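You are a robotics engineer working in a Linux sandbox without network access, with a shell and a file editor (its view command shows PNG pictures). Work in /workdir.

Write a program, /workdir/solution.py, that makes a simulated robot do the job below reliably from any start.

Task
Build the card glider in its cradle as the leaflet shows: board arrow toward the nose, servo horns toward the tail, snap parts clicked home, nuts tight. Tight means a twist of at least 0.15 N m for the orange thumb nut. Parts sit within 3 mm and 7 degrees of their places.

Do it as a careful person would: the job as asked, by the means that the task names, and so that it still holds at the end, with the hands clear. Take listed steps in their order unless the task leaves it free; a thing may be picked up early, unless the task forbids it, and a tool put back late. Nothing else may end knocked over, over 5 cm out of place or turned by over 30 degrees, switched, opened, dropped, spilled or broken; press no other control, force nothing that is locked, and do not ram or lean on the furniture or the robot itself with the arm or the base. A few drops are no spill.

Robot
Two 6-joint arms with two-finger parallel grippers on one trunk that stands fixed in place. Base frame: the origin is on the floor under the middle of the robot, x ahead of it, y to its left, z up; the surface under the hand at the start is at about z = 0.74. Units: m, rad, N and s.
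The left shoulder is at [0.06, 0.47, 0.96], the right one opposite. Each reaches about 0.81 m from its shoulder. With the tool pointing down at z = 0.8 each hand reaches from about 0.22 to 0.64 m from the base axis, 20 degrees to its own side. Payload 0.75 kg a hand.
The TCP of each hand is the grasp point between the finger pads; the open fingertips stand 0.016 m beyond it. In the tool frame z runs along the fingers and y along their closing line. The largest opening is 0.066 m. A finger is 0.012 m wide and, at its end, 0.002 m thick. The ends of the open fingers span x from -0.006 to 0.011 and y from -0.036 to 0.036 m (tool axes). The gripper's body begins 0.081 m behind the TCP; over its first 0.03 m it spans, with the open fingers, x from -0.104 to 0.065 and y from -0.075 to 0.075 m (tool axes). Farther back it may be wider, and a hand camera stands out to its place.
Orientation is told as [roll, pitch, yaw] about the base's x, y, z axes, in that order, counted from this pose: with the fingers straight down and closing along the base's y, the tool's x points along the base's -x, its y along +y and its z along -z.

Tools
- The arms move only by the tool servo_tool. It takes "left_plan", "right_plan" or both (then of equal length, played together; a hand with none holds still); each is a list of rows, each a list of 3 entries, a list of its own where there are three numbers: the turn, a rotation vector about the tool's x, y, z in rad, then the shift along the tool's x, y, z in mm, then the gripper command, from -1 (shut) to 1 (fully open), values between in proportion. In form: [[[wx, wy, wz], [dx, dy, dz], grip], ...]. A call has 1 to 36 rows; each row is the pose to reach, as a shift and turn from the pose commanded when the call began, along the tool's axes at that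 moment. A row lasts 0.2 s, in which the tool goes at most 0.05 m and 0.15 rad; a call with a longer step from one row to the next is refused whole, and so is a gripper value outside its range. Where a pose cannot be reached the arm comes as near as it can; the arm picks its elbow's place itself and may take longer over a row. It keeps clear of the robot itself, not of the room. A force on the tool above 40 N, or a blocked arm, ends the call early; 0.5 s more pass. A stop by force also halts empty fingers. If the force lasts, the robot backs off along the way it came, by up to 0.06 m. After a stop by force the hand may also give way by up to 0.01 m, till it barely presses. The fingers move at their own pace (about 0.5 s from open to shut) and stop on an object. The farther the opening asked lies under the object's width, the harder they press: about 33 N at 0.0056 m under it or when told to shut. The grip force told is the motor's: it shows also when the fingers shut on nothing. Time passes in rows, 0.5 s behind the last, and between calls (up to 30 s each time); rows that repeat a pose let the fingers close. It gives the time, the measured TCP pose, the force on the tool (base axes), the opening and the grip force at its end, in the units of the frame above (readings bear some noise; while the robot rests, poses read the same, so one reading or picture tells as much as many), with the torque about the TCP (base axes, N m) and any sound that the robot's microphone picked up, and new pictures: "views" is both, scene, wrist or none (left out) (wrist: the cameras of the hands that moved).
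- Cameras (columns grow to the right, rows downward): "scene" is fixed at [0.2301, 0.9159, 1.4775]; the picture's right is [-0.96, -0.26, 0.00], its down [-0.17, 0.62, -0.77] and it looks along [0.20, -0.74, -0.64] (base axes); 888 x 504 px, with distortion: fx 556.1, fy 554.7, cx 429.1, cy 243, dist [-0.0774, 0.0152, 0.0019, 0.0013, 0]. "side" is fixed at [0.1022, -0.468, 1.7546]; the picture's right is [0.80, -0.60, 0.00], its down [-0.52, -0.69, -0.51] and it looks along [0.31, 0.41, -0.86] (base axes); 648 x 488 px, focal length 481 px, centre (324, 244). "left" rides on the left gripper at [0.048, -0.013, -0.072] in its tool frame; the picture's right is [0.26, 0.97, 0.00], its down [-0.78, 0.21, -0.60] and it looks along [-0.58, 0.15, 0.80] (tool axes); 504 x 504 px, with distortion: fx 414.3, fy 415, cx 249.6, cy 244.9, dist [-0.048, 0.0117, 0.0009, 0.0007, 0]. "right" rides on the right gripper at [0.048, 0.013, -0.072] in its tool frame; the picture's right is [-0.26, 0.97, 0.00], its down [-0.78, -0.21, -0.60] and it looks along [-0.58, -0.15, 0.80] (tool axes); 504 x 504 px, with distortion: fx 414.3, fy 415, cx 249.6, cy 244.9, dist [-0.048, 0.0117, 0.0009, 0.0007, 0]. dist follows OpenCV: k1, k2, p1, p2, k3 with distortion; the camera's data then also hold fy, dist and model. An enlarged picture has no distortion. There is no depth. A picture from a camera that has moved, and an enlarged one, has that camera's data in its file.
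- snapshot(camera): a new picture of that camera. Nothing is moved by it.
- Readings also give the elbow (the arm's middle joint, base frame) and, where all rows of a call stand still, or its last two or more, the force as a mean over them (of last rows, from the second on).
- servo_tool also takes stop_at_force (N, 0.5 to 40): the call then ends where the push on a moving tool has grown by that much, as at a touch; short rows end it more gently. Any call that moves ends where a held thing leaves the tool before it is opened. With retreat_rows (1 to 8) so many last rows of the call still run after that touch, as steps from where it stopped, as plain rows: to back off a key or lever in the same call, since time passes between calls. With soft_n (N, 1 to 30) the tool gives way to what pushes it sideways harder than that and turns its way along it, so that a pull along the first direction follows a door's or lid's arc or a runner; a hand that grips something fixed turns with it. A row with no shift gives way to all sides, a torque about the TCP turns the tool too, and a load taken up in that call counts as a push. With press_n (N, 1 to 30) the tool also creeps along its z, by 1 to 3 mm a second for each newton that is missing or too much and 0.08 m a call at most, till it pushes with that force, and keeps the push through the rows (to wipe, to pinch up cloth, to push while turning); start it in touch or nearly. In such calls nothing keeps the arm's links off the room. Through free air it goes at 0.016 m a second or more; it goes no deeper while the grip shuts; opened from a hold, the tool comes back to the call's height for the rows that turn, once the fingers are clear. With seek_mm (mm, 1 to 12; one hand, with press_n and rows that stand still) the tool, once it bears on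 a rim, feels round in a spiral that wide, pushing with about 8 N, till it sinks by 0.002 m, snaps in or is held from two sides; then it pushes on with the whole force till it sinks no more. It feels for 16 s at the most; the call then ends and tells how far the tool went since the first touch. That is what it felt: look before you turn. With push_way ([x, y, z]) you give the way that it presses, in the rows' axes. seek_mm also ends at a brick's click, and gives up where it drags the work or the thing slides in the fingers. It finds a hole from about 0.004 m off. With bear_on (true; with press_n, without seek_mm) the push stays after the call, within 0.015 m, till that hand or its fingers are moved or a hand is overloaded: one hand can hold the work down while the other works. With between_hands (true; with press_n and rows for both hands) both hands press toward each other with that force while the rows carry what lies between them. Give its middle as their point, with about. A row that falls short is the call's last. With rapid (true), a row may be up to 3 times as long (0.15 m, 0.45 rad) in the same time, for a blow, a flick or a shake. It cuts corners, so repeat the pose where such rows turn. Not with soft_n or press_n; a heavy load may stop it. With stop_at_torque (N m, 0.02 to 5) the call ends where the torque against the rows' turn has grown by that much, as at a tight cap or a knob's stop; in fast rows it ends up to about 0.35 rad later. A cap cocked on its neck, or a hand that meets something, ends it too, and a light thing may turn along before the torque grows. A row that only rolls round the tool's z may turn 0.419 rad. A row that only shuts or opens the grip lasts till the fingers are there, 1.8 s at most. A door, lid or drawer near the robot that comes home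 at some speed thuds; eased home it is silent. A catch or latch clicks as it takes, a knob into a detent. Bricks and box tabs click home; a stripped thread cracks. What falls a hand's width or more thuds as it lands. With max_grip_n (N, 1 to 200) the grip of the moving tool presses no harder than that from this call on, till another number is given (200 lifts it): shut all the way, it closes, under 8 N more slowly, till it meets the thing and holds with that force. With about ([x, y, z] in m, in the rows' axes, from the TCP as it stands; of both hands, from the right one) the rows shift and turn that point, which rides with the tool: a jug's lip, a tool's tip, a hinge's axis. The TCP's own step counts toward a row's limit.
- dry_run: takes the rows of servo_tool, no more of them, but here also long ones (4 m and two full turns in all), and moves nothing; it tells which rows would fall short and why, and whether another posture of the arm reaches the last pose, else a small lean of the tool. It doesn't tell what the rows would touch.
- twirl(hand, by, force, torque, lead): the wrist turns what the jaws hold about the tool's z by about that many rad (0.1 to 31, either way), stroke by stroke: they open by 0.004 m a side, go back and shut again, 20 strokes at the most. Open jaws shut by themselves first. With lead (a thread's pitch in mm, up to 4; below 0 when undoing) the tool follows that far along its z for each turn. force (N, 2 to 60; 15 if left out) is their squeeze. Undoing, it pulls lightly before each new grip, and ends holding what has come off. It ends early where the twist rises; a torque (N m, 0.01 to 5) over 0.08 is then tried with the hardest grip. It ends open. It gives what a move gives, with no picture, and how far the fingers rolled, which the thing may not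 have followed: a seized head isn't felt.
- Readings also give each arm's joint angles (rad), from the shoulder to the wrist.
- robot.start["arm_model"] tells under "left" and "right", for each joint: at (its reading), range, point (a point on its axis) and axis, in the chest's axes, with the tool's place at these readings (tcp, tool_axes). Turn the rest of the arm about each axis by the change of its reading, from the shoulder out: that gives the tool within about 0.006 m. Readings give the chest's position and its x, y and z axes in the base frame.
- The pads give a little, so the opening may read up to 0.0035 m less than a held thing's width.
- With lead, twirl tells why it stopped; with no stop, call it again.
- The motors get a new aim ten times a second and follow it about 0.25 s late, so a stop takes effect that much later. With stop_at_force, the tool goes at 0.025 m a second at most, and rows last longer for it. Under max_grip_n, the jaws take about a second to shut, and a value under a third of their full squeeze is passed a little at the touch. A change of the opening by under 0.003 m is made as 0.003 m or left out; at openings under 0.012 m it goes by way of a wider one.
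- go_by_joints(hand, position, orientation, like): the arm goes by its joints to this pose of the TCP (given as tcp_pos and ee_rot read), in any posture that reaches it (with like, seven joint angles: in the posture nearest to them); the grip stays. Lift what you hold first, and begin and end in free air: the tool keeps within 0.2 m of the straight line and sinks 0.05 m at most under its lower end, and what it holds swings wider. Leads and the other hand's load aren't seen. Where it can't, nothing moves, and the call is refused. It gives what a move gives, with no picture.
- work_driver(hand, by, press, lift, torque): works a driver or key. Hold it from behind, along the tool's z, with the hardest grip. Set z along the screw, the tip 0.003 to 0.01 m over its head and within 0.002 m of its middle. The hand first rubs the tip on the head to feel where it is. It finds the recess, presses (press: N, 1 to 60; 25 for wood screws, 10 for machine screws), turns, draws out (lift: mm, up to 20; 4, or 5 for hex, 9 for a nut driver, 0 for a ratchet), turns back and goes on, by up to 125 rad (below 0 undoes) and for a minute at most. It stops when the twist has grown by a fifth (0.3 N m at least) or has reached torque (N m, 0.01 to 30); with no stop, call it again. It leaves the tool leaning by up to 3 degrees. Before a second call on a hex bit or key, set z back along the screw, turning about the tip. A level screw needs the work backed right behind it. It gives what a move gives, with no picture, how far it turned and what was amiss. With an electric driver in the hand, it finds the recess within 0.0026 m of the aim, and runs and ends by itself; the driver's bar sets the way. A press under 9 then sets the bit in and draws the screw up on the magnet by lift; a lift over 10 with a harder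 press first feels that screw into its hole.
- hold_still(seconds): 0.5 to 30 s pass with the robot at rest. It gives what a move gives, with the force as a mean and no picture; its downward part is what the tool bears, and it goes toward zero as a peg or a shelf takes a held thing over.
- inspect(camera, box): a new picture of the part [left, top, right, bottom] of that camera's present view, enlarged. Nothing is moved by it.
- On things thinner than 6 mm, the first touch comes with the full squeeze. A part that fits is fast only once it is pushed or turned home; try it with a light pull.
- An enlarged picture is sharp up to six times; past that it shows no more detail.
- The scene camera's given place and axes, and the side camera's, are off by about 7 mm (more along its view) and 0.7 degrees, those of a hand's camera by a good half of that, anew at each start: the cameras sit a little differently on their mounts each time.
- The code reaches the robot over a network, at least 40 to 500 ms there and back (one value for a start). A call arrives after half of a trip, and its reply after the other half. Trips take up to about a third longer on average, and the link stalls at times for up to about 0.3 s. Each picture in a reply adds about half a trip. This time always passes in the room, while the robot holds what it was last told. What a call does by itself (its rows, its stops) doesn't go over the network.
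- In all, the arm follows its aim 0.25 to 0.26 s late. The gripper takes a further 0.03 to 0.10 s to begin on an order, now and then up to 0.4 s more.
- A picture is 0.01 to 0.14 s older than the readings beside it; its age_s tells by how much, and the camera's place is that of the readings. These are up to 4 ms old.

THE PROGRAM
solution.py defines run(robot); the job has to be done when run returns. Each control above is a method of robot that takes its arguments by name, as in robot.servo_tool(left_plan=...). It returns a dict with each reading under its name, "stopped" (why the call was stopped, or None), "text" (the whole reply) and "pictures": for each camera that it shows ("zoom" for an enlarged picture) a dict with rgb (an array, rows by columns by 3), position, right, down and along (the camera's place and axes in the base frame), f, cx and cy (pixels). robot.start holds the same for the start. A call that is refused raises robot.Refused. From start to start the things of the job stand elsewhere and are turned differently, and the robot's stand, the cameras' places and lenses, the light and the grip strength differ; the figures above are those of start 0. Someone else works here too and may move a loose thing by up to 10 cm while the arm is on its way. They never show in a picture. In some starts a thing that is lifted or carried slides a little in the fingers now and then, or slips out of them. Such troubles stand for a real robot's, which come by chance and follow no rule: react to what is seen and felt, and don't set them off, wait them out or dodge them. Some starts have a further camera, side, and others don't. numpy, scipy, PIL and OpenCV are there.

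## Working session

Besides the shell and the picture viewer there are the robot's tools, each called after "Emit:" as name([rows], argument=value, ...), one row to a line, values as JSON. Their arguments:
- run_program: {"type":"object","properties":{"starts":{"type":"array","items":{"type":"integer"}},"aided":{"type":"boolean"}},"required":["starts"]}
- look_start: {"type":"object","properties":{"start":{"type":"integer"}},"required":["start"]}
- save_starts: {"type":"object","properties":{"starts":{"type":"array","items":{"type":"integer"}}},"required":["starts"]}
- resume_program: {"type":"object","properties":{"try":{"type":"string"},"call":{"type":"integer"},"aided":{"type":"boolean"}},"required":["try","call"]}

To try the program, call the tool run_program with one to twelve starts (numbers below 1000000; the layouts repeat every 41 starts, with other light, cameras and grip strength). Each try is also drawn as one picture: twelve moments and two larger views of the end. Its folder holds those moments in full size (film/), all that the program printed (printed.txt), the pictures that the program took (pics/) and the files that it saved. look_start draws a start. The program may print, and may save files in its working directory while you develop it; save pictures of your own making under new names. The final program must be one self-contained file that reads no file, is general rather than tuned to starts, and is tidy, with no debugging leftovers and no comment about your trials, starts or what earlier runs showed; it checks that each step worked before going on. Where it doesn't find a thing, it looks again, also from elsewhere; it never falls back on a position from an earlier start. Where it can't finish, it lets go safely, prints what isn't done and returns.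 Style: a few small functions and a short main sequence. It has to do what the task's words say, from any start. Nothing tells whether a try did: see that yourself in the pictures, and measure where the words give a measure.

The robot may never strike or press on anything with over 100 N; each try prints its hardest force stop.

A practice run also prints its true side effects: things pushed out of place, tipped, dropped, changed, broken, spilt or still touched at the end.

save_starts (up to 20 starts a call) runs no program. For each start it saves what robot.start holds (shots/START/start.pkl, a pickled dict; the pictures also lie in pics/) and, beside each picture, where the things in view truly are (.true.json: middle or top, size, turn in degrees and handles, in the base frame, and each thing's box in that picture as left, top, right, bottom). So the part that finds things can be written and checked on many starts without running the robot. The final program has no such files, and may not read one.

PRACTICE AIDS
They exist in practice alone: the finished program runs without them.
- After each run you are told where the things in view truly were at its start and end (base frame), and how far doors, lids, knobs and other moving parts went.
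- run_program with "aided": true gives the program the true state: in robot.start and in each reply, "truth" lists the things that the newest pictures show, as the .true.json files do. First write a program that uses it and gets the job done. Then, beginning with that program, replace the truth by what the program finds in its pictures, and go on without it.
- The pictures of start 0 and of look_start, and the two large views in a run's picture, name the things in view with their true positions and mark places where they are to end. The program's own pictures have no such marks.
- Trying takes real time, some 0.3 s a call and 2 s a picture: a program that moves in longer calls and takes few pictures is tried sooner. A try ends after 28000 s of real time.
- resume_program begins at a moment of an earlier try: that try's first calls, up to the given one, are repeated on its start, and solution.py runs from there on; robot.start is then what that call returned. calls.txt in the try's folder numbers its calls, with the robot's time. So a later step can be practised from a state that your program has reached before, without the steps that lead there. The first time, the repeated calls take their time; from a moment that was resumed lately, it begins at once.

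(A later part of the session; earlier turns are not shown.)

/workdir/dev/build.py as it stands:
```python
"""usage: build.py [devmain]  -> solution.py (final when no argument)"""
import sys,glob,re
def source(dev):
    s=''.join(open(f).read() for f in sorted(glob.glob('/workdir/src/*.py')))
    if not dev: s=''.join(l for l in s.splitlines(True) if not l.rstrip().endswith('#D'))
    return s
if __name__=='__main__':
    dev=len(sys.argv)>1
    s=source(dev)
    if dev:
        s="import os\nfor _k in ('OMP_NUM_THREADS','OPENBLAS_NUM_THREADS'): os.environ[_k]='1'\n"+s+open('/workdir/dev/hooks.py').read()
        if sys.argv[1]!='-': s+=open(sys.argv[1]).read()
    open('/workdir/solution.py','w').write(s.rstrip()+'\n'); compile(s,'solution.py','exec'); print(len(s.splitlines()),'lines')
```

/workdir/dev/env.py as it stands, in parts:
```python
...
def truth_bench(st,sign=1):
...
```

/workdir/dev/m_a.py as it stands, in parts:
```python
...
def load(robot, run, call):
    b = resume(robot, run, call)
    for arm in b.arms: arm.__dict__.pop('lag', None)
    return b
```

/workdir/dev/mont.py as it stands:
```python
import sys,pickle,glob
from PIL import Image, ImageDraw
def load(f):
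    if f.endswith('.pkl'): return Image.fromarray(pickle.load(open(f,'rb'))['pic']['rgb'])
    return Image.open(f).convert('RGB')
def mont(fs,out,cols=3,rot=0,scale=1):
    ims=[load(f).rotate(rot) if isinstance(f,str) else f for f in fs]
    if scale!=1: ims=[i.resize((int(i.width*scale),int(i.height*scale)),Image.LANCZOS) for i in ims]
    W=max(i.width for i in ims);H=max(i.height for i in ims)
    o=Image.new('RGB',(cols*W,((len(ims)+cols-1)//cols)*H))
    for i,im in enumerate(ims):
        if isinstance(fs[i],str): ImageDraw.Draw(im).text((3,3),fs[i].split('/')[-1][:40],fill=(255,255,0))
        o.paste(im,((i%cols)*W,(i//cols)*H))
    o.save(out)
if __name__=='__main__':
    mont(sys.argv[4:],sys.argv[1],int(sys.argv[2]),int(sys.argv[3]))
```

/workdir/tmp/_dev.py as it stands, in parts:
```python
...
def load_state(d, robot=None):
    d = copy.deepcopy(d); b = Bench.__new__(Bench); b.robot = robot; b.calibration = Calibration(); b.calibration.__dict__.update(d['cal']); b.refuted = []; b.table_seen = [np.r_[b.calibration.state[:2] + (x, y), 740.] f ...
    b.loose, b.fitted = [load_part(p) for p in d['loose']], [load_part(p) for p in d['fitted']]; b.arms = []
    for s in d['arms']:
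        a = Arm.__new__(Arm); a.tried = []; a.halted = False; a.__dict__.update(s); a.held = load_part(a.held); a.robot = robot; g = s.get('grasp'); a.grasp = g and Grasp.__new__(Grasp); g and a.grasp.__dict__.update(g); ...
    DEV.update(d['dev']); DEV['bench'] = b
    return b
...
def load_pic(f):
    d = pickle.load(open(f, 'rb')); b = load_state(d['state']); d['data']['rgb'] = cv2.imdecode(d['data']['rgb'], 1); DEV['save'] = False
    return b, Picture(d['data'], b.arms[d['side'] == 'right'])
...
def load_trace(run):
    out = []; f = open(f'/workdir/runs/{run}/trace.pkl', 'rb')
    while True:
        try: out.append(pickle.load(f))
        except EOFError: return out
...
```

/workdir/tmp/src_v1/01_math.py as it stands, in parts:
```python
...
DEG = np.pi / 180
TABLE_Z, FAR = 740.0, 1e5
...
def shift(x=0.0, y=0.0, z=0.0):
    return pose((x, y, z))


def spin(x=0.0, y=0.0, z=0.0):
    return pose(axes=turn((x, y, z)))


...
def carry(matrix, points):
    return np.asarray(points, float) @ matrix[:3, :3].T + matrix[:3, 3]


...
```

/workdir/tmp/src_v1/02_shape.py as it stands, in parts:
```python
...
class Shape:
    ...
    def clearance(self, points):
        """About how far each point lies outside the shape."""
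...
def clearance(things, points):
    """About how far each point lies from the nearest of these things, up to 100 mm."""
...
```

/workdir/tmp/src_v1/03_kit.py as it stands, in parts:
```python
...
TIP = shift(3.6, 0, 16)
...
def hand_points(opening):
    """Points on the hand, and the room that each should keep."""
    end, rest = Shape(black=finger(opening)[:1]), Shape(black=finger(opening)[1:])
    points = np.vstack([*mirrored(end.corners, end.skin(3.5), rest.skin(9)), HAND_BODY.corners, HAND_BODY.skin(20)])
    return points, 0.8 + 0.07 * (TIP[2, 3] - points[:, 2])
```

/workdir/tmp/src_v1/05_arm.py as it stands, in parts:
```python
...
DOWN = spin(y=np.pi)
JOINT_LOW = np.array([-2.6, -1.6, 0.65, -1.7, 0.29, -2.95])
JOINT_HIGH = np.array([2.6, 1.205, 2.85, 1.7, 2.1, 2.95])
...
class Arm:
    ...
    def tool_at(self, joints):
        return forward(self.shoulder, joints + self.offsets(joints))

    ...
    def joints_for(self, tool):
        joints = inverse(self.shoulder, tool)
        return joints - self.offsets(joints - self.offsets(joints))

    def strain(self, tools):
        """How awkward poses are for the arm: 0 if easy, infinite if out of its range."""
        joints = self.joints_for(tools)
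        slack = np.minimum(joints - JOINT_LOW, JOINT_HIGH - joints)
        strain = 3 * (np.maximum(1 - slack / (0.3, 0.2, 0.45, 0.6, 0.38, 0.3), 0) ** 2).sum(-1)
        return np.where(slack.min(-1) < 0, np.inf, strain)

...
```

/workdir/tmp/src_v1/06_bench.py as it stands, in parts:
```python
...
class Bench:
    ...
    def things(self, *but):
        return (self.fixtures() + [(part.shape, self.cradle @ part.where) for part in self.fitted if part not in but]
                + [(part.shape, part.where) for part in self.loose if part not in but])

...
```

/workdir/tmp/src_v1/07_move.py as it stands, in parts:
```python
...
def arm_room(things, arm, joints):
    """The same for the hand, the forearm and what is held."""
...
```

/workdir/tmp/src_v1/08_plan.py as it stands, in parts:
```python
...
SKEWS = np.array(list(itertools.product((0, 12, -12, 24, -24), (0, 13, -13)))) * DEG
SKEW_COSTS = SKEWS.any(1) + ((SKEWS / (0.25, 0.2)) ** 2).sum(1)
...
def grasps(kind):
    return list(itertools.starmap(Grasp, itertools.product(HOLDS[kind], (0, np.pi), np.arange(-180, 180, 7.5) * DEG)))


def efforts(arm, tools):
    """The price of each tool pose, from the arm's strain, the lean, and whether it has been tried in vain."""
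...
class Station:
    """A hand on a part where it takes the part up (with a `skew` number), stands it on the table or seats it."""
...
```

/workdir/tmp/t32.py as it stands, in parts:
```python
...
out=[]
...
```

```bash
cd /workdir; grep -n "p04[89] \|p05[0-2] " runs/025_start8/log.txt | cut -c1-230 | head -30; cat > tmp/t60.py <<'E'
from env import *
tr=load_trace('025_start8')
b=load_state(pickle.load(open(sorted(__import__('glob').glob('/workdir/runs/025_start8/ck/c20*.pkl'))[0],'rb')))
arm=b.arms[1]
for t in tr:
    if 195<=t['call']<=203:
        print(t['call'],t['side'],'joints',t['joints'].round(3),'aim end',t['aims'][-1].round(3),len(t['aims']),'F',t['F'],'tool',arm.tool_at(t['joints'])[:3,3].round(), 'room',round(arm_room(b.things(),arm,t['joints']),1))
        if t['call'] in (199,200): print(t['aims'].round(3))
E
timeout 100 dev/py tmp/t60.py
```

```text
258: 187 p048   462s lettering [0.82 0.  ]
259: 187 p048   462s closely battery 0.80 level [0.8 0.8 0.8 0.8] lean [0.8 0.8 0.8 0.8] [0.05 0.05 -0.99 | -0.28 0.25 -0.11] up [-0. -0.  1.] truth [-2.21 -5.17 -0.57 -0.55  0.21]
260: 187 p048   462s PLAN battery | right w30 o51 c6.1 lean 26 at [ 673. -252.] | right w30 o33 c3.1 lean 23 at [460.   9.]
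261: 187 p048   462s swing right False 0 room 40.98 wanted 20 out False False
262: 189 p049   474s again battery 0.75 [0.50 0.63 -0.72 | 0.34 -0.79 0.19]
263: 191 p050   476s again battery 0.76 [-0.06 -0.19 0.11 | 0.08 0.31 -0.04]
264: 192 p050   479s    close 14 [-0.14 -1.16 1.22 | -0.14 -0.09 0.25] [-22.0, -4.6, 3.2]
265: 193 p050   480s    close 14 [0.76 -0.65 1.33 | -0.09 -0.21 -0.14] [-7.3, -1.6, 3.1]
266: 194 p050   482s    close 0 [-0.46 -0.50 0.65 | -0.29 0.07 -0.20] [-20.8, -5.5, 4.4]
267: 195 p050   483s shut 30.40 30 [-0.11 -0.28 -0.90 | 0.01 -0.33 0.14]
268: 197 p051   486s held battery 0.44 288 [1.47 -0.51 0.84 | -2.97 -0.70 0.88]
269: 197 p051   486s held battery 0.51 288 [1.59 -0.25 0.57 | -4.69 -0.55 0.27]
270: 197 p051   486s held battery 0.75 273 [1.69 0.53 0.23 | -10.80 -0.01 -2.11]
271: 197 p051   486s swing right False 35 room 31.84 wanted 20 out False True
272: 200 p051   498s    >> servo_tool stopped in row 6 (right hand): the force on the tool passed its limit at 40 N (the readings are from after the stop); the commanded pose is now the measured one 
273: 201 p051   499s TROUBLE the right arm was stopped on its way
274: 201 p051   499s CHECKPOINT trouble real 1105 cpu 160
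275: 202 p051   501s swing right False 70 room 27.03 wanted 20 out False False
276: 205 p051   512s    down [1.76 -0.33 7.08 | 0.15 -0.31 -0.04] [-5.4, -6.2, 3.8]
277: 206 p051   513s    down [0.88 1.42 5.24 | 0.32 -0.53 0.03] [-3.5, -4.1, 3.7]
278: 207 p051   515s    down [-0.52 0.39 1.92 | -0.06 -0.09 0.05] [-10.0, -10.3, 1.1]
279: 208 p051   516s    down [-0.45 0.07 0.54 | -0.12 -0.03 0.08] [-6.2, -7.3, 3.7]
280: 209 p051   518s    down [-0.48 0.70 -0.36 | -0.06 0.02 -0.06] [-10.8, -12.2, 7.1]
281: 212 p051   522s swing right False 0 room 30.32 wanted 20 out False False
282: 214 p052   526s cradle right 0.71 914 [0.89 0.39 0.30 | -0.10 0.04 -0.12] prior 1.91
283: 214 p052   526s lettering [1.19 0.  ]
284: 214 p052   526s closely battery 0.70 level [0.7  0.7  0.71 0.7 ] lean [0.7 0.7 0.7 0.7] [0.42 -0.31 0.21 | -0.18 -0.35 0.03] up [ 0.01 -0.    1.  ] truth [-0.2  -1.94  0.21  0.03  0.39]
285: 214 p052   526s again right wing 0.00 [-290.69 221.05 -737.67 | 0.25 0.26 -11.71]
286: 214 p052   526s PLAN battery | left w30 o44 c1.0 lean 23 at [350. -59.] | left w30 o33 c1.8 lean 23 at [460.   9.]
287: 214 p052   526s swing right False 0 room 42.49 wanted 20 out False False
195 right joints [0.23 1.11 0.78 0.43 0.94 1.62] aim end [0.23 1.1  0.77 0.43 0.93 1.62] 2 F [-21.2, -4.8, 3.8] tool [ 671. -260.  765.] room -0.8
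196 right joints [0.23 1.05 0.77 0.41 1.   1.66] aim end [0.23 1.   0.76 0.41 1.   1.66] 5 F [2.0, -0.1, -8.1] tool [ 671. -261.  801.] room 34.7
197 right joints [0.23 1.05 0.77 0.41 1.   1.66] aim end [0.23 1.   0.76 0.41 1.   1.66] 1 F [2.0, -0.6, -8.4] tool [ 671. -260.  802.] room 35.4
198 right joints [ 0.57  0.94  0.79  0.04  1.22 -0.04] aim end [ 0.57  0.9   0.78  0.04  1.23 -0.05] 18 F [23.3, 15.0, -4.8] tool [ 570. -136.  842.] room 46.7
199 right joints [ 0.96  0.89  0.8  -0.38  1.41 -1.96] aim end [ 0.96  0.84  0.79 -0.38  1.41 -1.96] 18 F [0.9, 2.0, -8.5] tool [451. -40. 882.] room 50.0
[[ 0.6   0.9   0.78  0.02  1.24 -0.15]
 [ 0.62  0.9   0.78 -0.01  1.25 -0.26]
 [ 0.64  0.89  0.78 -0.03  1.26 -0.37]
 [ 0.66  0.89  0.78 -0.05  1.27 -0.47]
 [ 0.68  0.89  0.78 -0.08  1.28 -0.58]
 [ 0.7   0.88  0.78 -0.1   1.29 -0.69]
 [ 0.73  0.88  0.78 -0.12  1.3  -0.79]
 [ 0.75  0.88  0.78 -0.15  1.31 -0.9 ]
 [ 0.77  0.87  0.79 -0.17  1.32 -1.01]
 [ 0.79  0.87  0.79 -0.19  1.33 -1.11]
 [ 0.81  0.87  0.79 -0.22  1.34 -1.22]
 [ 0.83  0.86  0.79 -0.24  1.35 -1.32]
 [ 0.86  0.86  0.79 -0.26  1.36 -1.43]
 [ 0.88  0.86  0.79 -0.29  1.37 -1.54]
 [ 0.9   0.85  0.79 -0.31  1.38 -1.65]
 [ 0.92  0.85  0.79 -0.33  1.39 -1.75]
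 [ 0.94  0.85  0.79 -0.36  1.4  -1.86]
 [ 0.96  0.84  0.79 -0.38  1.41 -1.96]]
201 right joints [ 1.02  1.19  0.34 -0.39  1.52 -2.11] aim end [ 1.02  1.28  0.19 -0.39  1.58 -2.14] 6 F [8.7, 13.4, -1.8] tool [448.  13. 841.] room 21.5
202 right joints [ 1.02  1.2   0.25 -0.38  1.6  -2.15] aim end [ 1.02  1.18  0.19 -0.39  1.62 -2.16] 4 F [2.6, 4.8, -7.8] tool [447.  12. 864.] room 35.0
203 right joints [ 0.87  0.83  0.85  0.14  1.5  -0.46] aim end [ 0.87  0.8   0.84  0.14  1.5  -0.45] 18 F [19.2, 22.2, -0.7] tool [396. -35. 884.] room 40.8
```

```bash
cd /workdir; ls runs | grep -E "start(7|48|89)$"; ls shots/7 shots/7/pics 2>/dev/null | head -20; grep -E "PLAN|SLIDE|TROUBLE|shut|slid |closely receiver" runs/027_start7/log.txt | cut -c1-220 | head -50
```

```text
018_start7
025_start7
026_start7
027_start7
shots/7:
pics
start.pkl

shots/7/pics:
000_left.json
000_left.png
000_left.true.json
000_right.json
000_right.png
000_right.true.json
000_scene.json
000_scene.png
000_scene.true.json
000_side.json
000_side.png
000_side.true.json
  54 p022   180s PLAN board | left w40 o66 c6.7 lean 30 at [640. 161.] | left w40 o54 c1.5 lean 30 at [459.  56.]
  67 p024   209s shut 39.00 40 [-0.08 -0.04 0.94 | -0.12 -0.09 -0.21]
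  94 p029   274s closely receiver 0.65 level [0.65 0.65 0.65 0.65] lean [0.65 0.65 0.65 0.65] [0.31 0.55 0.07 | 0.44 -1.18 179.96] up [ 0.   -0.01  1.  ] truth [ -2.26 -12.39   0.2   -1.51   0.57]
  94 p029   274s PLAN receiver | right w20 o31 c12.7 lean 44 at [620.  14.] | right w20 o34 c6.2 lean 45 at [ 390. -100.] | left w20 o34 c1.8 lean 30 at [ 390. -100.] | left w20 o23 c4.0 lean 30 at [460. 106.]
 104 p031   302s shut 0.00 20 [0.77 0.00 -1.33 | -0.07 0.06 -0.44]
 106 p031   306s TROUBLE the fingers missed the receiver
 110 p032   316s closely receiver 0.65 level [0.61 0.62 0.65 0.65] lean [0.61 0.62 0.65 0.65] [5.85 5.53 -0.66 | -0.58 0.12 15.36] up [ 0.   -0.01  1.  ] truth [ -1.54 -11.48  -0.62  -0.76   0.63]
 110 p032   316s PLAN receiver
 110 p032   316s SLIDE receiver right [-1.93 -5.48 13.93] [  8.68 -49.24   0.  ] 50.00
 122 p033   360s    slid [9.06 -48.69 -2.05 | -3.46 2.83 -0.03] [20.6, 12.0, -11.6]
 129 p034   377s closely receiver 0.00 level [0. 0. 0. 0.] lean [] [-633.76 -79.57 -739.85 | 0.65 0.14 10.63] up [0. 0. 1.] truth [-629.  -29. -740.   10.    0.]
 129 p034   377s TROUBLE the receiver is not where it was
 137 p038   398s closely receiver 0.73 level [0.72 0.73 0.73 0.73] lean [0.73 0.73 0.73 0.73] [-0.04 0.51 0.13 | -0.22 -0.10 0.11] up [-0. -0.  1.] truth [ -1.47 -10.44  -0.12  -0.75   0.06]
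 137 p038   398s PLAN receiver
 137 p038   398s SLIDE receiver right [-1.53 -5.87 13.82] [-25.  -43.3   0. ] 50.00
 154 p039   451s    slid [-25.15 -43.36 -3.94 | -5.59 6.95 0.16] [18.2, 14.4, -11.0]
 159 p040   458s closely receiver 0.49 level [0.36 0.43 0.49 0.49] lean [0.32 0.42 0.49 0.49] [-7.91 -38.03 1.31 | 1.10 0.18 89.84] up [0.01 0.01 1.  ] truth [-11.81 -18.29   0.83  89.18   0.93]
 159 p040   458s PLAN receiver
 159 p040   458s SLIDE receiver right [ 2.11  2.59 13.72] [-25.  -43.3   0. ] 48.00
 165 p041   503s TROUBLE the right arm was stopped on its way
 170 p042   517s closely receiver 0.67 level [0.67 0.67 0.67 0.67] lean [0.67 0.67 0.67 0.67] [7.47 7.26 -0.81 | 0.19 0.99 89.82] up [0. 0. 1.] truth [ -1.68 -11.    -0.68  -0.61   0.08]
 170 p042   517s PLAN receiver
 170 p042   517s SLIDE receiver right [-2.02 -5.59 13.93] [-25.  -43.3   0. ] 52.00
 180 p043   555s    slid [-24.05 -43.23 -3.20 | -7.13 5.88 0.26] [17.8, 12.2, -10.8]
 185 p044   562s closely receiver 0.64 level [0.63 0.62 0.63 0.63] lean [0.64 0.63 0.64 0.64] [14.93 43.58 -0.96 | -1.30 1.28 -0.13] up [-0.02 -0.01  1.  ] truth [ -2.43 -10.94  -0.27  -1.54   1.3 ]
 185 p044   562s PLAN receiver
 185 p044   562s SLIDE receiver right [-1.94 -1.49 13.95] [-25.  -43.3   0. ] 50.00
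 200 p045   611s    slid [-24.31 -45.27 -3.66 | -7.35 5.89 -0.46] [14.6, 10.3, -9.4]
 206 p046   624s closely receiver 0.64 level [0.34 0.4  0.64 0.64] lean [0.33 0.39 0.64 0.64] [16.28 47.72 0.33 | 0.95 -0.11 0.06] up [-0.02 -0.01  1.  ] truth [ -1.9  -10.41  -0.73  -0.32   1.17]
 206 p046   624s PLAN receiver
 206 p046   624s SLIDE receiver right [-1.54 -1.89 13.93] [-25.  -43.3   0. ] 50.00
 219 p047   664s    slid [-24.70 -43.06 -4.49 | -5.80 6.82 0.16] [18.8, 15.3, -10.3]
 224 p048   672s closely receiver 0.60 level [0.36 0.43 0.5  0.51] lean [0.6  0.43 0.53 0.53] [8.73 37.32 7.93 | -0.24 4.47 175.21] up [-0.    0.05  1.  ] truth [-12.1  -21.14   7.09  -3.97   2.82]
 224 p048   672s PLAN receiver | right w20 o41 c12.7 lean 44 at [617.   9.] | right w20 o34 c5.7 lean 45 at [ 390. -100.] | left w20 o34 c1.8 lean 30 at [ 390. -100.] | left w20 o23 c4.0 lean 30 at [459. 106.]
 233 p050   694s shut 0.00 20 [-0.88 -0.63 0.05 | -0.14 -0.01 -0.17]
 235 p050   698s TROUBLE the fingers missed the receiver
 238 p051   704s closely receiver 0.64 level [0.55 0.58 0.55 0.64] lean [0.54 0.58 0.54 0.55] [-4.67 -9.24 -2.46 | -1.11 0.19 3.66] up [0.03 0.03 1.  ] truth [ -4.2  -12.65   1.84  -0.86   2.34]
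 238 p051   704s PLAN receiver
 238 p051   704s SLIDE receiver right [ 1.96 -1.6  14.05] [ -8.68 -49.24   0.  ] 52.00
 246 p052   744s    slid [-7.73 -49.48 -3.68 | -7.09 5.77 -0.01] [19.5, 12.8, -11.6]
 252 p053   756s closely receiver 0.50 level [0.41 0.41 0.49 0.5 ] lean [0.41 0.4  0.5  0.49] [10.10 -41.00 -0.16 | 1.11 -1.84 -88.06] up [-0.01  0.04  1.  ] truth [-10.82 -17.24   0.7  -88.83   2.52]
 252 p053   756s PLAN receiver
 252 p053   756s SLIDE receiver right [ 5.93  2.38 13.77] [ -8.68 -49.24   0.  ] 52.00
 265 p054   811s    slid [-9.97 -50.31 -6.65 | -7.23 6.11 0.24] [14.6, 8.8, -10.8]
 270 p055   819s closely receiver 0.52 level [0.34 0.38 0.52 0.52] lean [0.34 0.4  0.51 0.51] [48.79 -0.69 -0.97 | -0.77 0.75 0.36] up [-0.    0.01  1.  ] truth [-11.38 -16.59   0.22 -89.6    0.62]
 270 p055   819s PLAN receiver
 270 p055   819s SLIDE receiver right [ 2.03  2.5  13.83] [ -8.68 -49.24   0.  ] 50.00
 276 p056   864s TROUBLE the right arm was stopped on its way
 281 p057   877s closely receiver 0.69 level [0.69 0.69 0.69 0.69] lean [0.69 0.69 0.69 0.69] [-8.22 -7.47 -0.07 | -0.29 -0.98 -90.49] up [0. 0. 1.] truth [ -2.07 -10.09  -0.44  -0.58   0.11]
 281 p057   877s PLAN receiver
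```

```bash
cd /workdir; ls runs/027_start7/ov | sed -n 28,45p; dev/m 3 500 runs/027_start7/ov/p029_rec*.jpg runs/027_start7/ov/p030_rec*.jpg runs/027_start7/ov/p031_rec*.jpg runs/027_start7/ov/p032_rec*.jpg runs/027_start7/ov/p033_rec*.jpg shots/7/pics/000_scene.png; cat dev/m_7.py; cat dev/env.py
```

```text
p026_cradle.jpg
p026_held.jpg
p027_base.jpg
p027_cradle.jpg
p027_held.jpg
p028_base.jpg
p028_cradle.jpg
p028_final.jpg
p029_cradle.jpg
p029_nose.jpg
p029_receiver.jpg
p030_receiver.jpg
p031_receiver.jpg
p032_cradle.jpg
p032_nose.jpg
p032_receiver.jpg
p033_receiver.jpg
p034_cradle.jpg

_cp = checkpoint
def checkpoint(bench, name):
    _cp(bench, name); DEV['n'] = DEV.get('n', 0) + (name == 'trouble')
    if name == 'battery' or DEV['n'] > 2: raise KeyboardInterrupt
def slide(bench, part):
    log('NO PLAN'); raise KeyboardInterrupt
_run2 = run
def run(robot):
    try: _run2(robot)
    except KeyboardInterrupt: pass
import sys,glob,os,json
for _k in ('OMP_NUM_THREADS','OPENBLAS_NUM_THREADS'): os.environ[_k]='1'
sys.path.insert(0,'/workdir/dev')
from build import source
from mont import mont
open('/workdir/tmp/_dev.py','w').write(source(True)+open('/workdir/dev/hooks.py').read())
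exec(compile(open('/workdir/tmp/_dev.py').read(),'/workdir/tmp/_dev.py','exec'))
def truth_of(start): 
    out=[]
    for f in sorted(glob.glob(f'/workdir/shots/{start%41}/pics/*.true.json')):
        for t in json.load(open(f))['things']:
            if not any(t['name']==o['name'] and t['centre']==o['centre'] for o in out): out.append(t)
    return out
class Refused(Exception): pass
class Fake:
    """kinematic stand-in"""
    Refused=Refused
    def __init__(s,start=0):
        s.start=pickle.load(open(f'/workdir/shots/{start}/start.pkl','rb')); s.r=dict(s.start); s.r['text']=''; s.t=0
    def go_by_joints(s,**kw): return s.r
    def servo_tool(s,views='none',**kw):
        for h in ('left','right'):
            if h+'_plan' in kw:
                rows=kw[h+'_plan']; w,d,g=rows[-1]; s.t+=0.5+0.2*len(rows)
                prev=np.eye(4)
                for w_,d_,_ in rows:
                    P=nudge(np.r_[d_,w_]); e=gap(prev,P); assert norm(e[:3])<=50 and norm(e[3:])<=0.15,e; prev=P
                P=pose(1000*np.array(s.r[h+'_tcp_pos']),Rotation.from_euler('xyz',s.r[h+'_ee_rot']).as_matrix())@DOWN@nudge(np.r_[d,w])@inv(DOWN)
                s.r=dict(s.r); s.r[h+'_tcp_pos']=P[:3,3]/1000; s.r[h+'_ee_rot']=Rotation.from_matrix(P[:3,:3]).as_euler('xyz'); s.r[h+'_gripper_width']=(g+1)*0.033; s.r['clock']=s.t
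        return s.r
def truth_bench(st,sign=1):
    b=Bench(Fake(st)); c=pickle.load(open('/workdir/tmp/cradles.pkl','rb'))[st]; l=pickle.load(open('/workdir/tmp/leaflets.pkl','rb'))[st]
    if st==23: l=(c[0]+230,c[1]+20,0)
    b.table_seen=[np.array([c[0]+x,c[1]+y,740.]) for x in (-217,472) for y in (-565,668)]; b.calibration.state[:3]=c; b.cradle_found=True; b.leaflet=shift(l[0],l[1],740)@spin(z=l[2])
    for t in truth_of(st):
        k=NAMES.get(t['name'])
        if k and not any(p.kind==k and norm(p.middle[:2]-1000*np.array(t['centre'][:2]))<5 for p in b.loose):
            roll=t['tilt']*sign if t['tilt']>45 else 0
            w=lying(SHAPES[k],(0,0),t['yaw']*DEG,spin(x=roll*DEG)); b.loose.append(Part(k,shift(*(1000*np.array(t['centre'])-carry(w,SHAPES[k].middle))[:2])@w))
    return b
```

View /workdir/tmp/a.png

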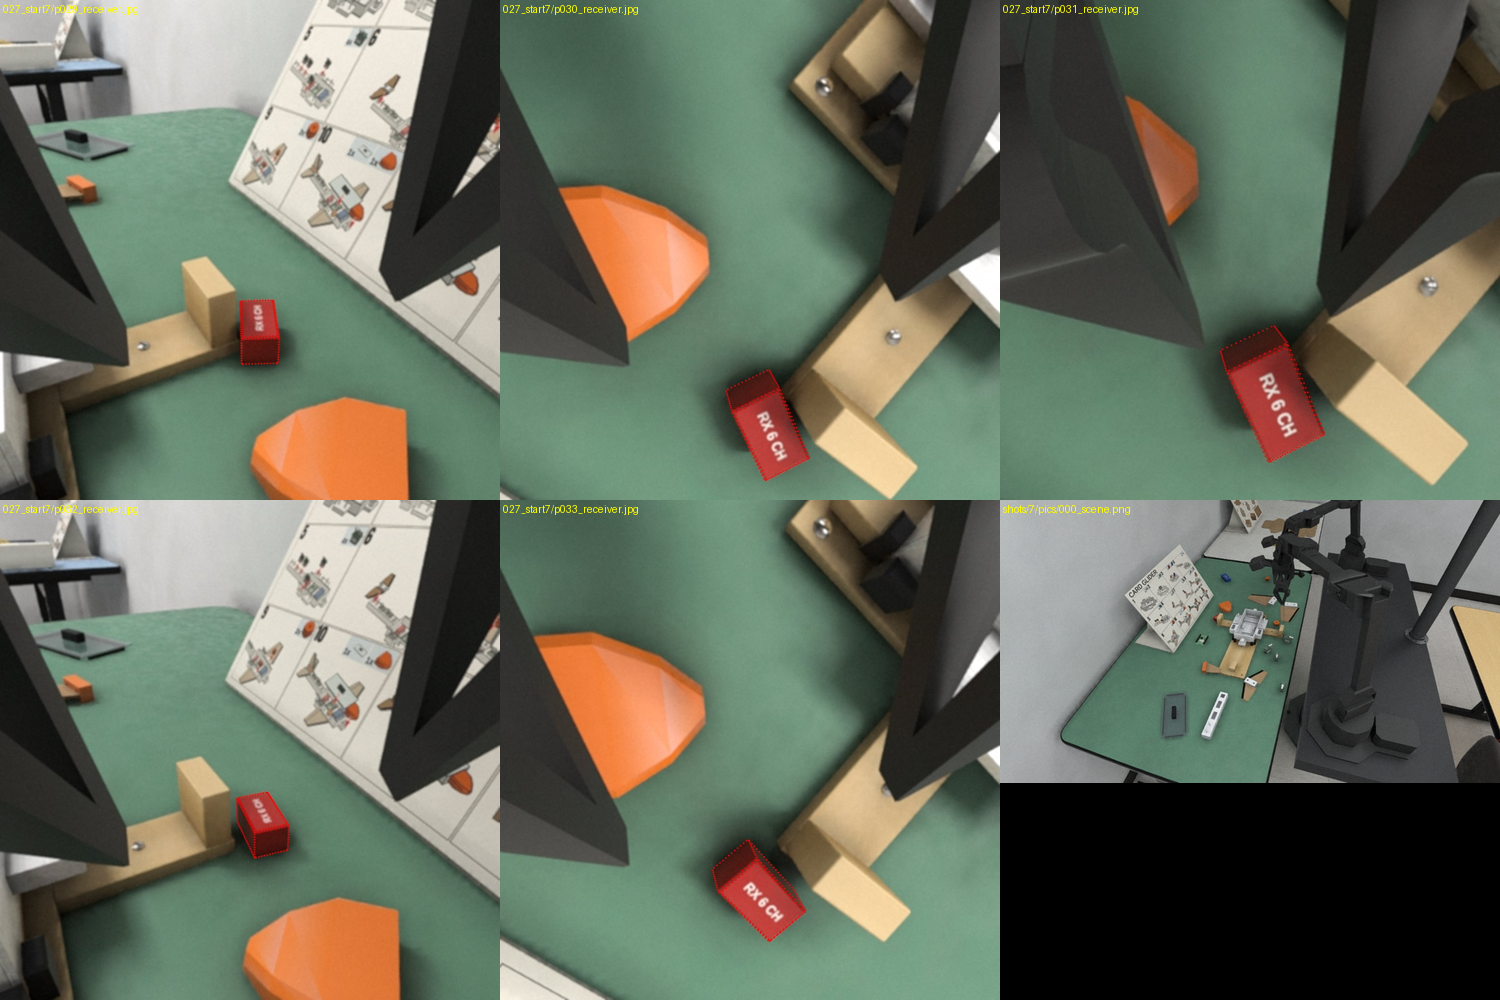

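```bash
cd /workdir; cat > tmp/t61.py <<'E'
from env import *
b=truth_bench(7); p=[q for q in b.loose if q.kind=='receiver'][0]
b.loose=[q for q in b.loose if q.kind!='board']
print(p.middle, b.calibration.state[:3], b.leaflet[:3,3], b.robot.start['arm_model']['left'] if 0 else '')
print([ (j['range']) for j in b.robot.start['arm_model']['left']['joints']] if 'joints' in b.robot.start['arm_model']['left'] else b.robot.start['arm_model']['left'])
things=b.things(p); arm=b.arms[0]
def raw(tool,op):
    pts,m=hand_points(round(op)); w=carry(tool,pts); c=np.minimum(clearance(things,w),w[:,2]-TABLE_Z); return c.min(),(c-m).min()
res=[]
for ox,z,depth in [(0,13.5,5),(0,16,3),(4,16,3),(-4,16,3)]:
  for flip in (0,np.pi):
    for lean in np.arange(-60,61,2.5):
      for yaw in range(-30,31,6):
        for tilt in (0,13,-13,6,-6):
          hand=spin(y=lean*DEG)@spin(z=flip)@DOWN@shift(z=depth-3*abs(np.sin(2*lean*DEG)))@inv(TIP)
          tool=p.where@shift(ox,0,z)@spin(z=yaw*DEG)@spin(x=tilt*DEG)@hand
          j=arm.joints_for(tool)
          if j[2]<0.55 or j[1]>1.205 or abs(lean)<15: continue
          if not ((np.minimum(j-JOINT_LOW,JOINT_HIGH-j)[[0,1,3,4,5]]>0).all()): continue
          c=raw(tool,34)
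          if c[0]>-3: res.append((c[0],c[1],raw(tool,44)[1],raw(tool,54)[1],raw(tool,66)[1],ox,z,flip,lean,yaw,tilt,j[2],j[1]))
res=np.array(sorted(res,reverse=True)); print(len(res)); print(res[:25]); print(res[res[:,11]>0.65][:25])
E
timeout 550 dev/py tmp/t61.py
```

```text
[622.  26. 750.] [460.    60.    -1.57] [720.02  66.93 740.  ] 
{'at': [0.895, 0.22811, 0.0, 1.41023, 0.00175, 1.52036, 0.89029], 'range': [[-3.05433, 3.05433], [-1.81514, 1.22173], [0.0, 0.0], [0.03491, 3.10669], [-3.05433, 3.05433], [-1.8326, 2.19911], [-3.05433, 3.05433]], 'point': [[0.06, 0.47, -0.048], [0.06, 0.47, 0.0], [0.06, 0.47, 0.0], [0.1387, 0.3718, 0.2788], [0.2635, 0.2161, 0.2652], [0.3259, 0.1382, 0.2585], [0.3247, 0.1395, 0.1538]], 'axis': [[0.0, 0.0, -1.0], [0.7803, 0.6255, 0.0], [0.0, 0.0, 0.0], [0.7803, 0.6255, 0.0], [-0.624, 0.7785, 0.0676], [0.7802, 0.6256, -0.0018], [0.0122, -0.0123, 0.9999]], 'slides': [False, False, False, False, False, False, False], 'tcp': [0.3236, 0.1407, 0.0588], 'tool_axes': [[-0.9999, 0.0039, 0.0114], [0.004, 0.9999, 0.0122], [-0.0114, 0.0123, -0.9999]]}
289
[[  1.16  -5.72  -5.72  -5.72  -5.72   0.    13.5    0.   -37.5  -18.    13.     0.68   1.2 ]
 [  0.91  -5.27  -5.27  -5.27  -5.27   4.    16.     0.   -40.   -18.    13.     0.74   1.17]
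 [  0.68  -4.21  -4.21  -4.21  -4.21   0.    13.5    0.   -37.5  -18.     6.     0.67   1.2 ]
 [  0.46  -7.41  -7.41  -7.41  -7.41   0.    13.5    0.   -40.   -18.     6.     0.76   1.17]
 [  0.03  -4.31  -4.31  -4.31  -4.31   0.    16.     0.   -37.5  -18.    13.     0.7    1.18]
 [ -0.    -5.2   -5.2   -5.2   -5.2    4.    16.     0.   -40.   -18.     6.     0.73   1.17]
 [ -0.13  -6.94  -6.94  -6.94  -6.94   0.    13.5    0.   -45.   -12.    -6.     0.89   1.13]
 [ -0.16  -6.28  -6.28  -6.28  -6.28   0.    16.     0.   -37.5  -18.     6.     0.69   1.18]
 [ -0.19  -6.31  -6.31  -6.31  -6.31   4.    16.     0.   -40.   -12.     0.     0.72   1.18]
 [ -0.2   -7.45  -7.45  -7.45  -7.45  -4.    16.     0.   -42.5  -18.     0.     0.88   1.11]
 [ -0.25  -6.74  -6.74  -6.74  -6.74   0.    16.     0.   -42.5  -12.    -6.     0.84   1.13]
 [ -0.3   -5.2   -5.2   -5.2   -5.2    0.    16.     0.   -40.   -18.     6.     0.78   1.15]
 [ -0.31  -6.71  -6.71  -6.71  -6.71  -4.    16.     0.   -42.5  -12.    -6.     0.88   1.11]
 [ -0.38  -8.4   -8.4   -8.4   -8.4    0.    13.5    0.   -42.5  -12.    -6.     0.83   1.14]
 [ -0.4   -8.76  -8.76  -8.76  -8.76   0.    13.5    0.   -40.   -18.    13.     0.77   1.17]
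 [ -0.44  -6.29  -6.29  -6.29  -6.29   0.    13.5    0.   -40.   -18.     0.     0.74   1.17]
 [ -0.45  -3.87  -3.87  -3.87  -3.87  -4.    16.     0.   -40.   -18.     0.     0.8    1.14]
 [ -0.47  -7.11  -7.11  -7.11  -7.11   0.    16.     0.   -40.   -18.    13.     0.79   1.15]
 [ -0.47  -6.66  -6.66  -6.66  -6.66   0.    13.5    0.   -40.   -12.    -6.     0.75   1.17]
 [ -0.48  -5.9   -5.9   -5.9   -5.9    0.    16.     0.   -45.   -12.    -6.     0.91   1.11]
 [ -0.5   -7.27  -7.27  -7.27  -7.27   4.    16.     0.   -42.5  -18.     6.     0.81   1.15]
 [ -0.51  -7.82  -7.82  -7.82  -7.82  -4.    16.     0.   -45.   -18.     0.     0.94   1.09]
 [ -0.54  -5.2   -5.2   -5.2   -5.2   -4.    16.     0.   -40.   -18.     6.     0.82   1.13]
 [ -0.61  -8.54  -8.54  -8.54  -8.54   4.    16.     0.   -45.   -18.     6.     0.87   1.13]
 [ -0.67  -8.83  -8.83  -8.83  -8.83   0.    16.     0.   -42.5  -18.     6.     0.85   1.13]]
[[  1.16  -5.72  -5.72  -5.72  -5.72   0.    13.5    0.   -37.5  -18.    13.     0.68   1.2 ]
 [  0.91  -5.27  -5.27  -5.27  -5.27   4.    16.     0.   -40.   -18.    13.     0.74   1.17]
 [  0.68  -4.21  -4.21  -4.21  -4.21   0.    13.5    0.   -37.5  -18.     6.     0.67   1.2 ]
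 [  0.46  -7.41  -7.41  -7.41  -7.41   0.    13.5    0.   -40.   -18.     6.     0.76   1.17]
 [  0.03  -4.31  -4.31  -4.31  -4.31   0.    16.     0.   -37.5  -18.    13.     0.7    1.18]
 [ -0.    -5.2   -5.2   -5.2   -5.2    4.    16.     0.   -40.   -18.     6.     0.73   1.17]
 [ -0.13  -6.94  -6.94  -6.94  -6.94   0.    13.5    0.   -45.   -12.    -6.     0.89   1.13]
 [ -0.16  -6.28  -6.28  -6.28  -6.28   0.    16.     0.   -37.5  -18.     6.     0.69   1.18]
 [ -0.19  -6.31  -6.31  -6.31  -6.31   4.    16.     0.   -40.   -12.     0.     0.72   1.18]
 [ -0.2   -7.45  -7.45  -7.45  -7.45  -4.    16.     0.   -42.5  -18.     0.     0.88   1.11]
 [ -0.25  -6.74  -6.74  -6.74  -6.74   0.    16.     0.   -42.5  -12.    -6.     0.84   1.13]
 [ -0.3   -5.2   -5.2   -5.2   -5.2    0.    16.     0.   -40.   -18.     6.     0.78   1.15]
 [ -0.31  -6.71  -6.71  -6.71  -6.71  -4.    16.     0.   -42.5  -12.    -6.     0.88   1.11]
 [ -0.38  -8.4   -8.4   -8.4   -8.4    0.    13.5    0.   -42.5  -12.    -6.     0.83   1.14]
 [ -0.4   -8.76  -8.76  -8.76  -8.76   0.    13.5    0.   -40.   -18.    13.     0.77   1.17]
 [ -0.44  -6.29  -6.29  -6.29  -6.29   0.    13.5    0.   -40.   -18.     0.     0.74   1.17]
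 [ -0.45  -3.87  -3.87  -3.87  -3.87  -4.    16.     0.   -40.   -18.     0.     0.8    1.14]
 [ -0.47  -7.11  -7.11  -7.11  -7.11   0.    16.     0.   -40.   -18.    13.     0.79   1.15]
 [ -0.47  -6.66  -6.66  -6.66  -6.66   0.    13.5    0.   -40.   -12.    -6.     0.75   1.17]
 [ -0.48  -5.9   -5.9   -5.9   -5.9    0.    16.     0.   -45.   -12.    -6.     0.91   1.11]
 [ -0.5   -7.27  -7.27  -7.27  -7.27   4.    16.     0.   -42.5  -18.     6.     0.81   1.15]
 [ -0.51  -7.82  -7.82  -7.82  -7.82  -4.    16.     0.   -45.   -18.     0.     0.94   1.09]
 [ -0.54  -5.2   -5.2   -5.2   -5.2   -4.    16.     0.   -40.   -18.     6.     0.82   1.13]
 [ -0.61  -8.54  -8.54  -8.54  -8.54   4.    16.     0.   -45.   -18.     6.     0.87   1.13]
 [ -0.67  -8.83  -8.83  -8.83  -8.83   0.    16.     0.   -42.5  -18.     6.     0.85   1.13]]
```

```bash
cd /workdir; cat > tmp/t62.py <<'E'
from env import *
b=truth_bench(7); p=[q for q in b.loose if q.kind=='receiver'][0]
b.loose=[q for q in b.loose if q.kind!='board']
things=b.things(p); arm=b.arms[0]
def raw(tool,op):
    pts,m=hand_points(round(op)); w=carry(tool,pts); c=np.minimum(clearance(things,w),w[:,2]-TABLE_Z); f=pts[:,2]>-60
    i=np.argmin((c-m)); return c[f].min(),(c-m)[f].min(),c[~f].min(),(c-m)[~f].min(),pts[i],w[i]
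for ox,z,depth,lean,yaw,tilt in [(0,13.5,5,-37.5,-18,13),(0,13.5,5,-37.5,-18,6),(0,13.5,5,-37.5,-12,0),(0,13.5,5,-37.5,-24,0),(0,13.5,5,-37.5,-24,13),(0,13.5,5,-37.5,-12,13),(0,13.5,5,-45,-12,0),(0,13.5,5,-45,-24,0),(0,13.5,5,-45,-24,13)]:
  for flip in (0,np.pi):
    hand=spin(y=lean*DEG)@spin(z=flip)@DOWN@shift(z=depth-3*abs(np.sin(2*lean*DEG)))@inv(TIP)
    tool=p.where@shift(ox,0,z)@spin(z=yaw*DEG)@spin(x=tilt*DEG)@hand
    print(lean,yaw,tilt,round(flip),'joints',arm.joints_for(tool),'strain',arm.strain(tool), arm.strain(tool@shift(z=-70)))
    for op in (34,50,66): r=raw(tool,op); print('     ',op,np.array(r[:4]),r[4].round(),r[5].round())
E
timeout 550 dev/py tmp/t62.py
```

```text
-37.5 -18 13 0 joints [-0.72  1.2   0.68  0.28  0.61 -0.07] strain 5.568552747419137 0.6186235077331199
      34 [ 1.16 -2.3   1.87 -5.72] [ 32. -76. -81.] [504.  17. 793.]
      50 [ 2.88 -0.52  1.87 -5.72] [ 32. -76. -81.] [504.  17. 793.]
      66 [ 1.08 -4.54  1.87 -5.72] [ 32. -76. -81.] [504.  17. 793.]
-37.5 -18 13 3 joints [-0.71  1.17  0.75  0.3   0.57  3.06] strain inf 3.819727017056164
      34 [ -1.56  -5.03  -1.31 -10.09] [-72.  32. -98.] [501.  83. 788.]
      50 [  2.78  -3.29  -1.31 -10.09] [-72.  32. -98.] [501.  83. 788.]
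      66 [ -1.85  -7.92  -1.59 -10.09] [-72.  32. -98.] [501.  83. 788.]
-37.5 -18 6 0 joints [-0.68  1.2   0.67  0.07  0.61  0.06] strain 5.698059559394816 0.6521354659578072
      34 [ 0.68 -2.06  2.5  -4.21] [ 68. -26. -92.] [517.  82. 795.]
      50 [ 5.72  3.23  2.5  -4.21] [ 68. -26. -92.] [517.  82. 795.]
      66 [ 5.18  0.15  2.5  -4.21] [ 68. -26. -92.] [517.  82. 795.]
-37.5 -18 6 3 joints [-0.68  1.17  0.74  0.07  0.57 -3.08] strain inf inf
      34 [-0.85 -3.31  1.72 -7.06] [-72.  32. -98.] [504.  87. 793.]
      50 [ 4.83  0.62  1.72 -7.06] [-72.  32. -98.] [504.  87. 793.]
      66 [ 2.92 -2.64  1.72 -7.06] [-72.  32. -98.] [504.  87. 793.]
-37.5 -12 0 0 joints [-0.67  1.21  0.65  0.03  0.63 -0.05] strain inf 0.5681644808645221
      34 [ 0.91 -2.56 -0.32 -6.44] [ 68. -26. -60.] [530.  63. 773.]
      50 [ 5.72  2.1  -0.32 -6.44] [ 68. -26. -60.] [530.  63. 773.]
      66 [ 8.79  3.27 -0.32 -6.44] [ 68. -26. -60.] [530.  63. 773.]
-37.5 -12 0 3 joints [-0.67  1.18  0.73  0.03  0.58  3.09] strain inf inf
      34 [ -0.54  -4.01  -3.2  -11.98] [-89.   6. -98.] [505. 106. 786.]
      50 [  5.     1.77  -3.2  -11.98] [-89.   6. -98.] [505. 106. 786.]
      66 [  5.54  -0.02  -3.2  -11.98] [-89.   6. -98.] [505. 106. 786.]
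-37.5 -24 0 0 joints [-0.63  1.23  0.61 -0.22  0.67  0.36] strain inf 0.3170825199349379
      34 [-2.61 -5.06  4.95 -2.29] [ 11. -19.  -8.] [595.  28. 767.]
      50 [ 2.94  0.53  4.95 -2.29] [ 68. -26. -76.] [533.  89. 786.]
      66 [ 8.54  2.98  4.95 -2.29] [ 68. -26. -76.] [533.  89. 786.]
-37.5 -24 0 3 joints [-0.63  1.2   0.69 -0.24  0.63 -2.77] strain 5.669441894180004 0.47802466668314386
      34 [ -2.6   -5.1   -3.07 -11.85] [-89.  32. -98.] [505. 112. 786.]
      50 [  2.9    0.57  -3.07 -11.85] [-89.  32. -98.] [505. 112. 786.]
      66 [  5.78   0.22  -3.07 -11.85] [-89.  32. -98.] [505. 112. 786.]
-37.5 -24 13 0 joints [-0.69  1.18  0.72  0.15  0.56  0.14] strain 4.801669425493991 1.0163599047430327
      34 [-1.57 -3.83  0.11 -8.25] [ 68. -26. -92.] [519.  90. 791.]
      50 [ 2.88 -0.09  0.11 -8.25] [ 68. -26. -92.] [519.  90. 791.]
      66 [ 1.08 -4.54  0.11 -8.25] [ 68. -26. -92.] [519.  90. 791.]
-37.5 -24 13 3 joints [-0.69  1.16  0.78  0.15  0.52 -3.  ] strain inf inf
      34 [ -1.87  -3.89  -2.81 -11.59] [-72.  32. -98.] [507.  96. 788.]
      50 [  2.88  -2.47  -2.81 -11.59] [-72.  32. -98.] [507.  96. 788.]
      66 [ -1.85  -7.92  -2.81 -11.59] [-72.  32. -98.] [507.  96. 788.]
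-37.5 -12 13 0 joints [-0.74  1.23  0.62  0.38  0.68 -0.24] strain inf 0.22808513461424196
      34 [ -2.23  -5.7   -4.06 -11.3 ] [ 68. -26. -76.] [518.  64. 779.]
      50 [  2.46  -1.01  -4.06 -11.3 ] [ 68. -26. -76.] [518.  64. 779.]
      66 [  1.08  -4.54  -4.06 -11.3 ] [ 68. -26. -76.] [518.  64. 779.]
-37.5 -12 13 3 joints [-0.74  1.2   0.69  0.41  0.63  2.87] strain 7.012263244785478 0.5881369660298967
      34 [-4.1  -7.56 -1.1  -9.88] [-89.   6. -98.] [501. 100. 784.]
      50 [ 2.13 -3.16 -1.1  -9.88] [-89.   6. -98.] [501. 100. 784.]
      66 [-1.78 -7.85 -1.1  -9.88] [-89.   6. -98.] [501. 100. 784.]
-45 -12 0 0 joints [-0.67  1.12  0.89  0.06  0.34 -0.08] strain 3.9378325209575036 inf
      34 [-1.1  -4.57 -0.79 -8.03] [ 53. -26. -76.] [528.  65. 782.]
      50 [ 4.69  1.1  -0.79 -8.03] [ 53. -26. -76.] [528.  65. 782.]
      66 [ 5.21 -0.35 -0.79 -8.03] [ 53. -26. -76.] [528.  65. 782.]
-45 -12 0 3 joints [-0.67  1.11  0.93  0.07  0.31  3.06] strain inf inf
      34 [ -1.31  -4.54  -6.8  -15.58] [-106.   32.  -98.] [478.  95. 755.]
      50 [  3.84  -2.23  -6.8  -15.58] [-106.   32.  -98.] [478.  95. 755.]
      66 [  2.27  -3.29  -6.8  -15.58] [-106.   32.  -98.] [478.  95. 755.]
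-45 -24 0 0 joints [-0.62  1.14  0.86 -0.43  0.41  0.56] strain 3.67298762360645 2.6075108483698295
      34 [-2.45 -4.95  0.52 -7.84] [ 68. -26. -92.] [523. 100. 783.]
      50 [ 3.24  0.71  0.52 -7.84] [ 68. -26. -92.] [523. 100. 783.]
      66 [ 5.51 -0.05  0.52 -7.84] [ 68. -26. -92.] [523. 100. 783.]
-45 -24 0 3 joints [-0.62  1.13  0.9  -0.46  0.38 -2.54] strain 3.4740999503926195 2.9002422720365693
      34 [ -2.81  -4.91  -2.91 -12.56] [ -72.   32. -110.] [505. 112. 788.]
      50 [  2.67   0.4   -2.91 -12.56] [ -72.   32. -110.] [505. 112. 788.]
      66 [  3.1   -2.93  -2.91 -12.56] [ -72.   32. -110.] [505. 112. 788.]
-45 -24 13 0 joints [-0.68  1.12  0.92  0.11  0.3   0.17] strain 4.291818814484093 inf
      34 [-1.58 -3.84 -1.13 -8.72] [ 32. -76. -81.] [501.  36. 782.]
      50 [ 2.65 -2.23 -1.13 -8.72] [ 32. -76. -81.] [501.  36. 782.]
      66 [-2.05 -8.12 -1.13 -8.72] [ 32. -76. -81.] [501.  36. 782.]
-45 -24 13 3 joints [-0.68  1.11  0.96  0.12  0.27 -2.97] strain inf inf
      34 [ -2.68  -4.69  -2.16 -10.94] [-72.  32. -98.] [507. 102. 772.]
      50 [  1.87  -4.19  -2.16 -10.94] [-72.  32. -98.] [507. 102. 772.]
      66 [  0.13  -5.94  -4.5  -11.07] [-22.  57. -66.] [524.  40. 779.]
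```

```bash
cd /workdir; grep -c SLIDE runs/0[12]*/log.txt runs/030*/log.txt | grep -v ":0"; ls runs/027_start7/ck runs/026_start7/ck runs/025_start7/ck | tr '\n' ' '; cat > tmp/t63.py <<'E'
from env import *
import time
def hand_room(things, tool, opening):
    points, margins = hand_points(round(opening))
    points = carry(tool, points)
    return (np.minimum(clearance(things, points), points[:, 2] - TABLE_Z) - margins*CARE).min()
import env; env.hand_room=hand_room
for f in ['027_start7/rec/p030','027_start7/rec/p033','026_start7/rec/p030','025_start7/rec/p030']:
    b,_=load_pic(f'/workdir/runs/{f}.pkl'); p=[q for q in b.loose if q.kind=='receiver'][0]
    print(f,p.middle,np.arctan2(p.where[1,0],p.where[0,0])/DEG,[q.kind for q in b.fitted], b.calibration.state[b.arms[0].errors][:10]/DEG)
    for a in b.arms: a.tried=[]
    arms=b.arms; 
    for CARE in (1,0.5,0.25,0):
        globals()['CARE']=CARE
        things=b.things(p); arm=arms[0]; out=[]
        for g in grasps('receiver'):
            pr=efforts(arm,p.where@g.skewed)+SKEW_COSTS
            for k in np.flatnonzero(pr<np.inf):
                s=Station(things,arm,g,p.where,pr[k],k)
                if s.cost<np.inf: out.append((s.cost,g.width,s.opening,*SKEWS[k]/DEG,np.arccos(-s.tool[2,2])/DEG,*arm.joints_for(s.tool)[1:3]))
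        print(' care',CARE,len(out)); print(np.array(sorted(out)[:3]))
E
timeout 550 dev/py tmp/t63.py
```

```text
runs/025_start13/log.txt:2
runs/025_start7/log.txt:1
runs/026_start7/log.txt:24
runs/027_start7/log.txt:9
runs/025_start7/ck: c152.pkl c224.pkl c286.pkl c361.pkl c433.pkl c493.pkl c495.pkl c51.pkl c71.pkl c90.pkl c92.pkl  runs/026_start7/ck: c218.pkl c261.pkl c353.pkl c403.pkl c434.pkl c443.pkl c503.pkl c506.pkl c52.pkl c79.pkl c98.pkl  runs/027_start7/ck: c106.pkl c129.pkl c165.pkl c235.pkl c276.pkl c281.pkl c283.pkl c285.pkl c52.pkl c75.pkl c90.pkl 027_start7/rec/p030 [619.74  13.61 750.16] -26.513738325057275 ['board'] [ 0.08  0.2  -0.32 -2.82 -1.25 -0.46 -0.04  0.01 -0.06 -0.13]
 care 1 0
[]
 care 0.5 0
[]
 care 0.25 0
[]
 care 0 2
[[ 12.84  34.    61.01 -24.     0.    45.27   1.17   0.8 ]
 [ 14.15  34.    55.74 -12.   -13.    46.72   1.16   0.83]]
027_start7/rec/p033 [627.46  17.52 750.17] -10.760942942539677 ['board'] [ 0.07  0.2  -0.32 -2.82 -1.25 -0.46 -0.04  0.01 -0.06 -0.13]
 care 1 0
[]
 care 0.5 0
[]
 care 0.25 0
[]
 care 0 0
[]
026_start7/rec/p030 [619.97  14.16 750.14] 153.66270413917093 ['board'] [ 0.1   0.22 -0.3  -2.81 -1.3  -0.48 -0.05 -0.04 -0.   -0.  ]
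 care 1 0
[]
 care 0.5 0
[]
 care 0.25 0
[]
 care 0 2
[[ 12.48  34.    61.01 -24.     0.    45.27   1.17   0.8 ]
 [ 13.7   34.    55.74 -12.    13.    46.73   1.16   0.83]]Traceback (most recent call last):
  File "/workdir/tmp/t63.py", line 9, in <module>
    b,_=load_pic(f'/workdir/runs/{f}.pkl'); p=[q for q in b.loose if q.kind=='receiver'][0]
                                              ~~~~~~~~~~~~~~~~~~~~~~~~~~~~~~~~~~~~~~~~~~^^^
IndexError: list index out of range
```

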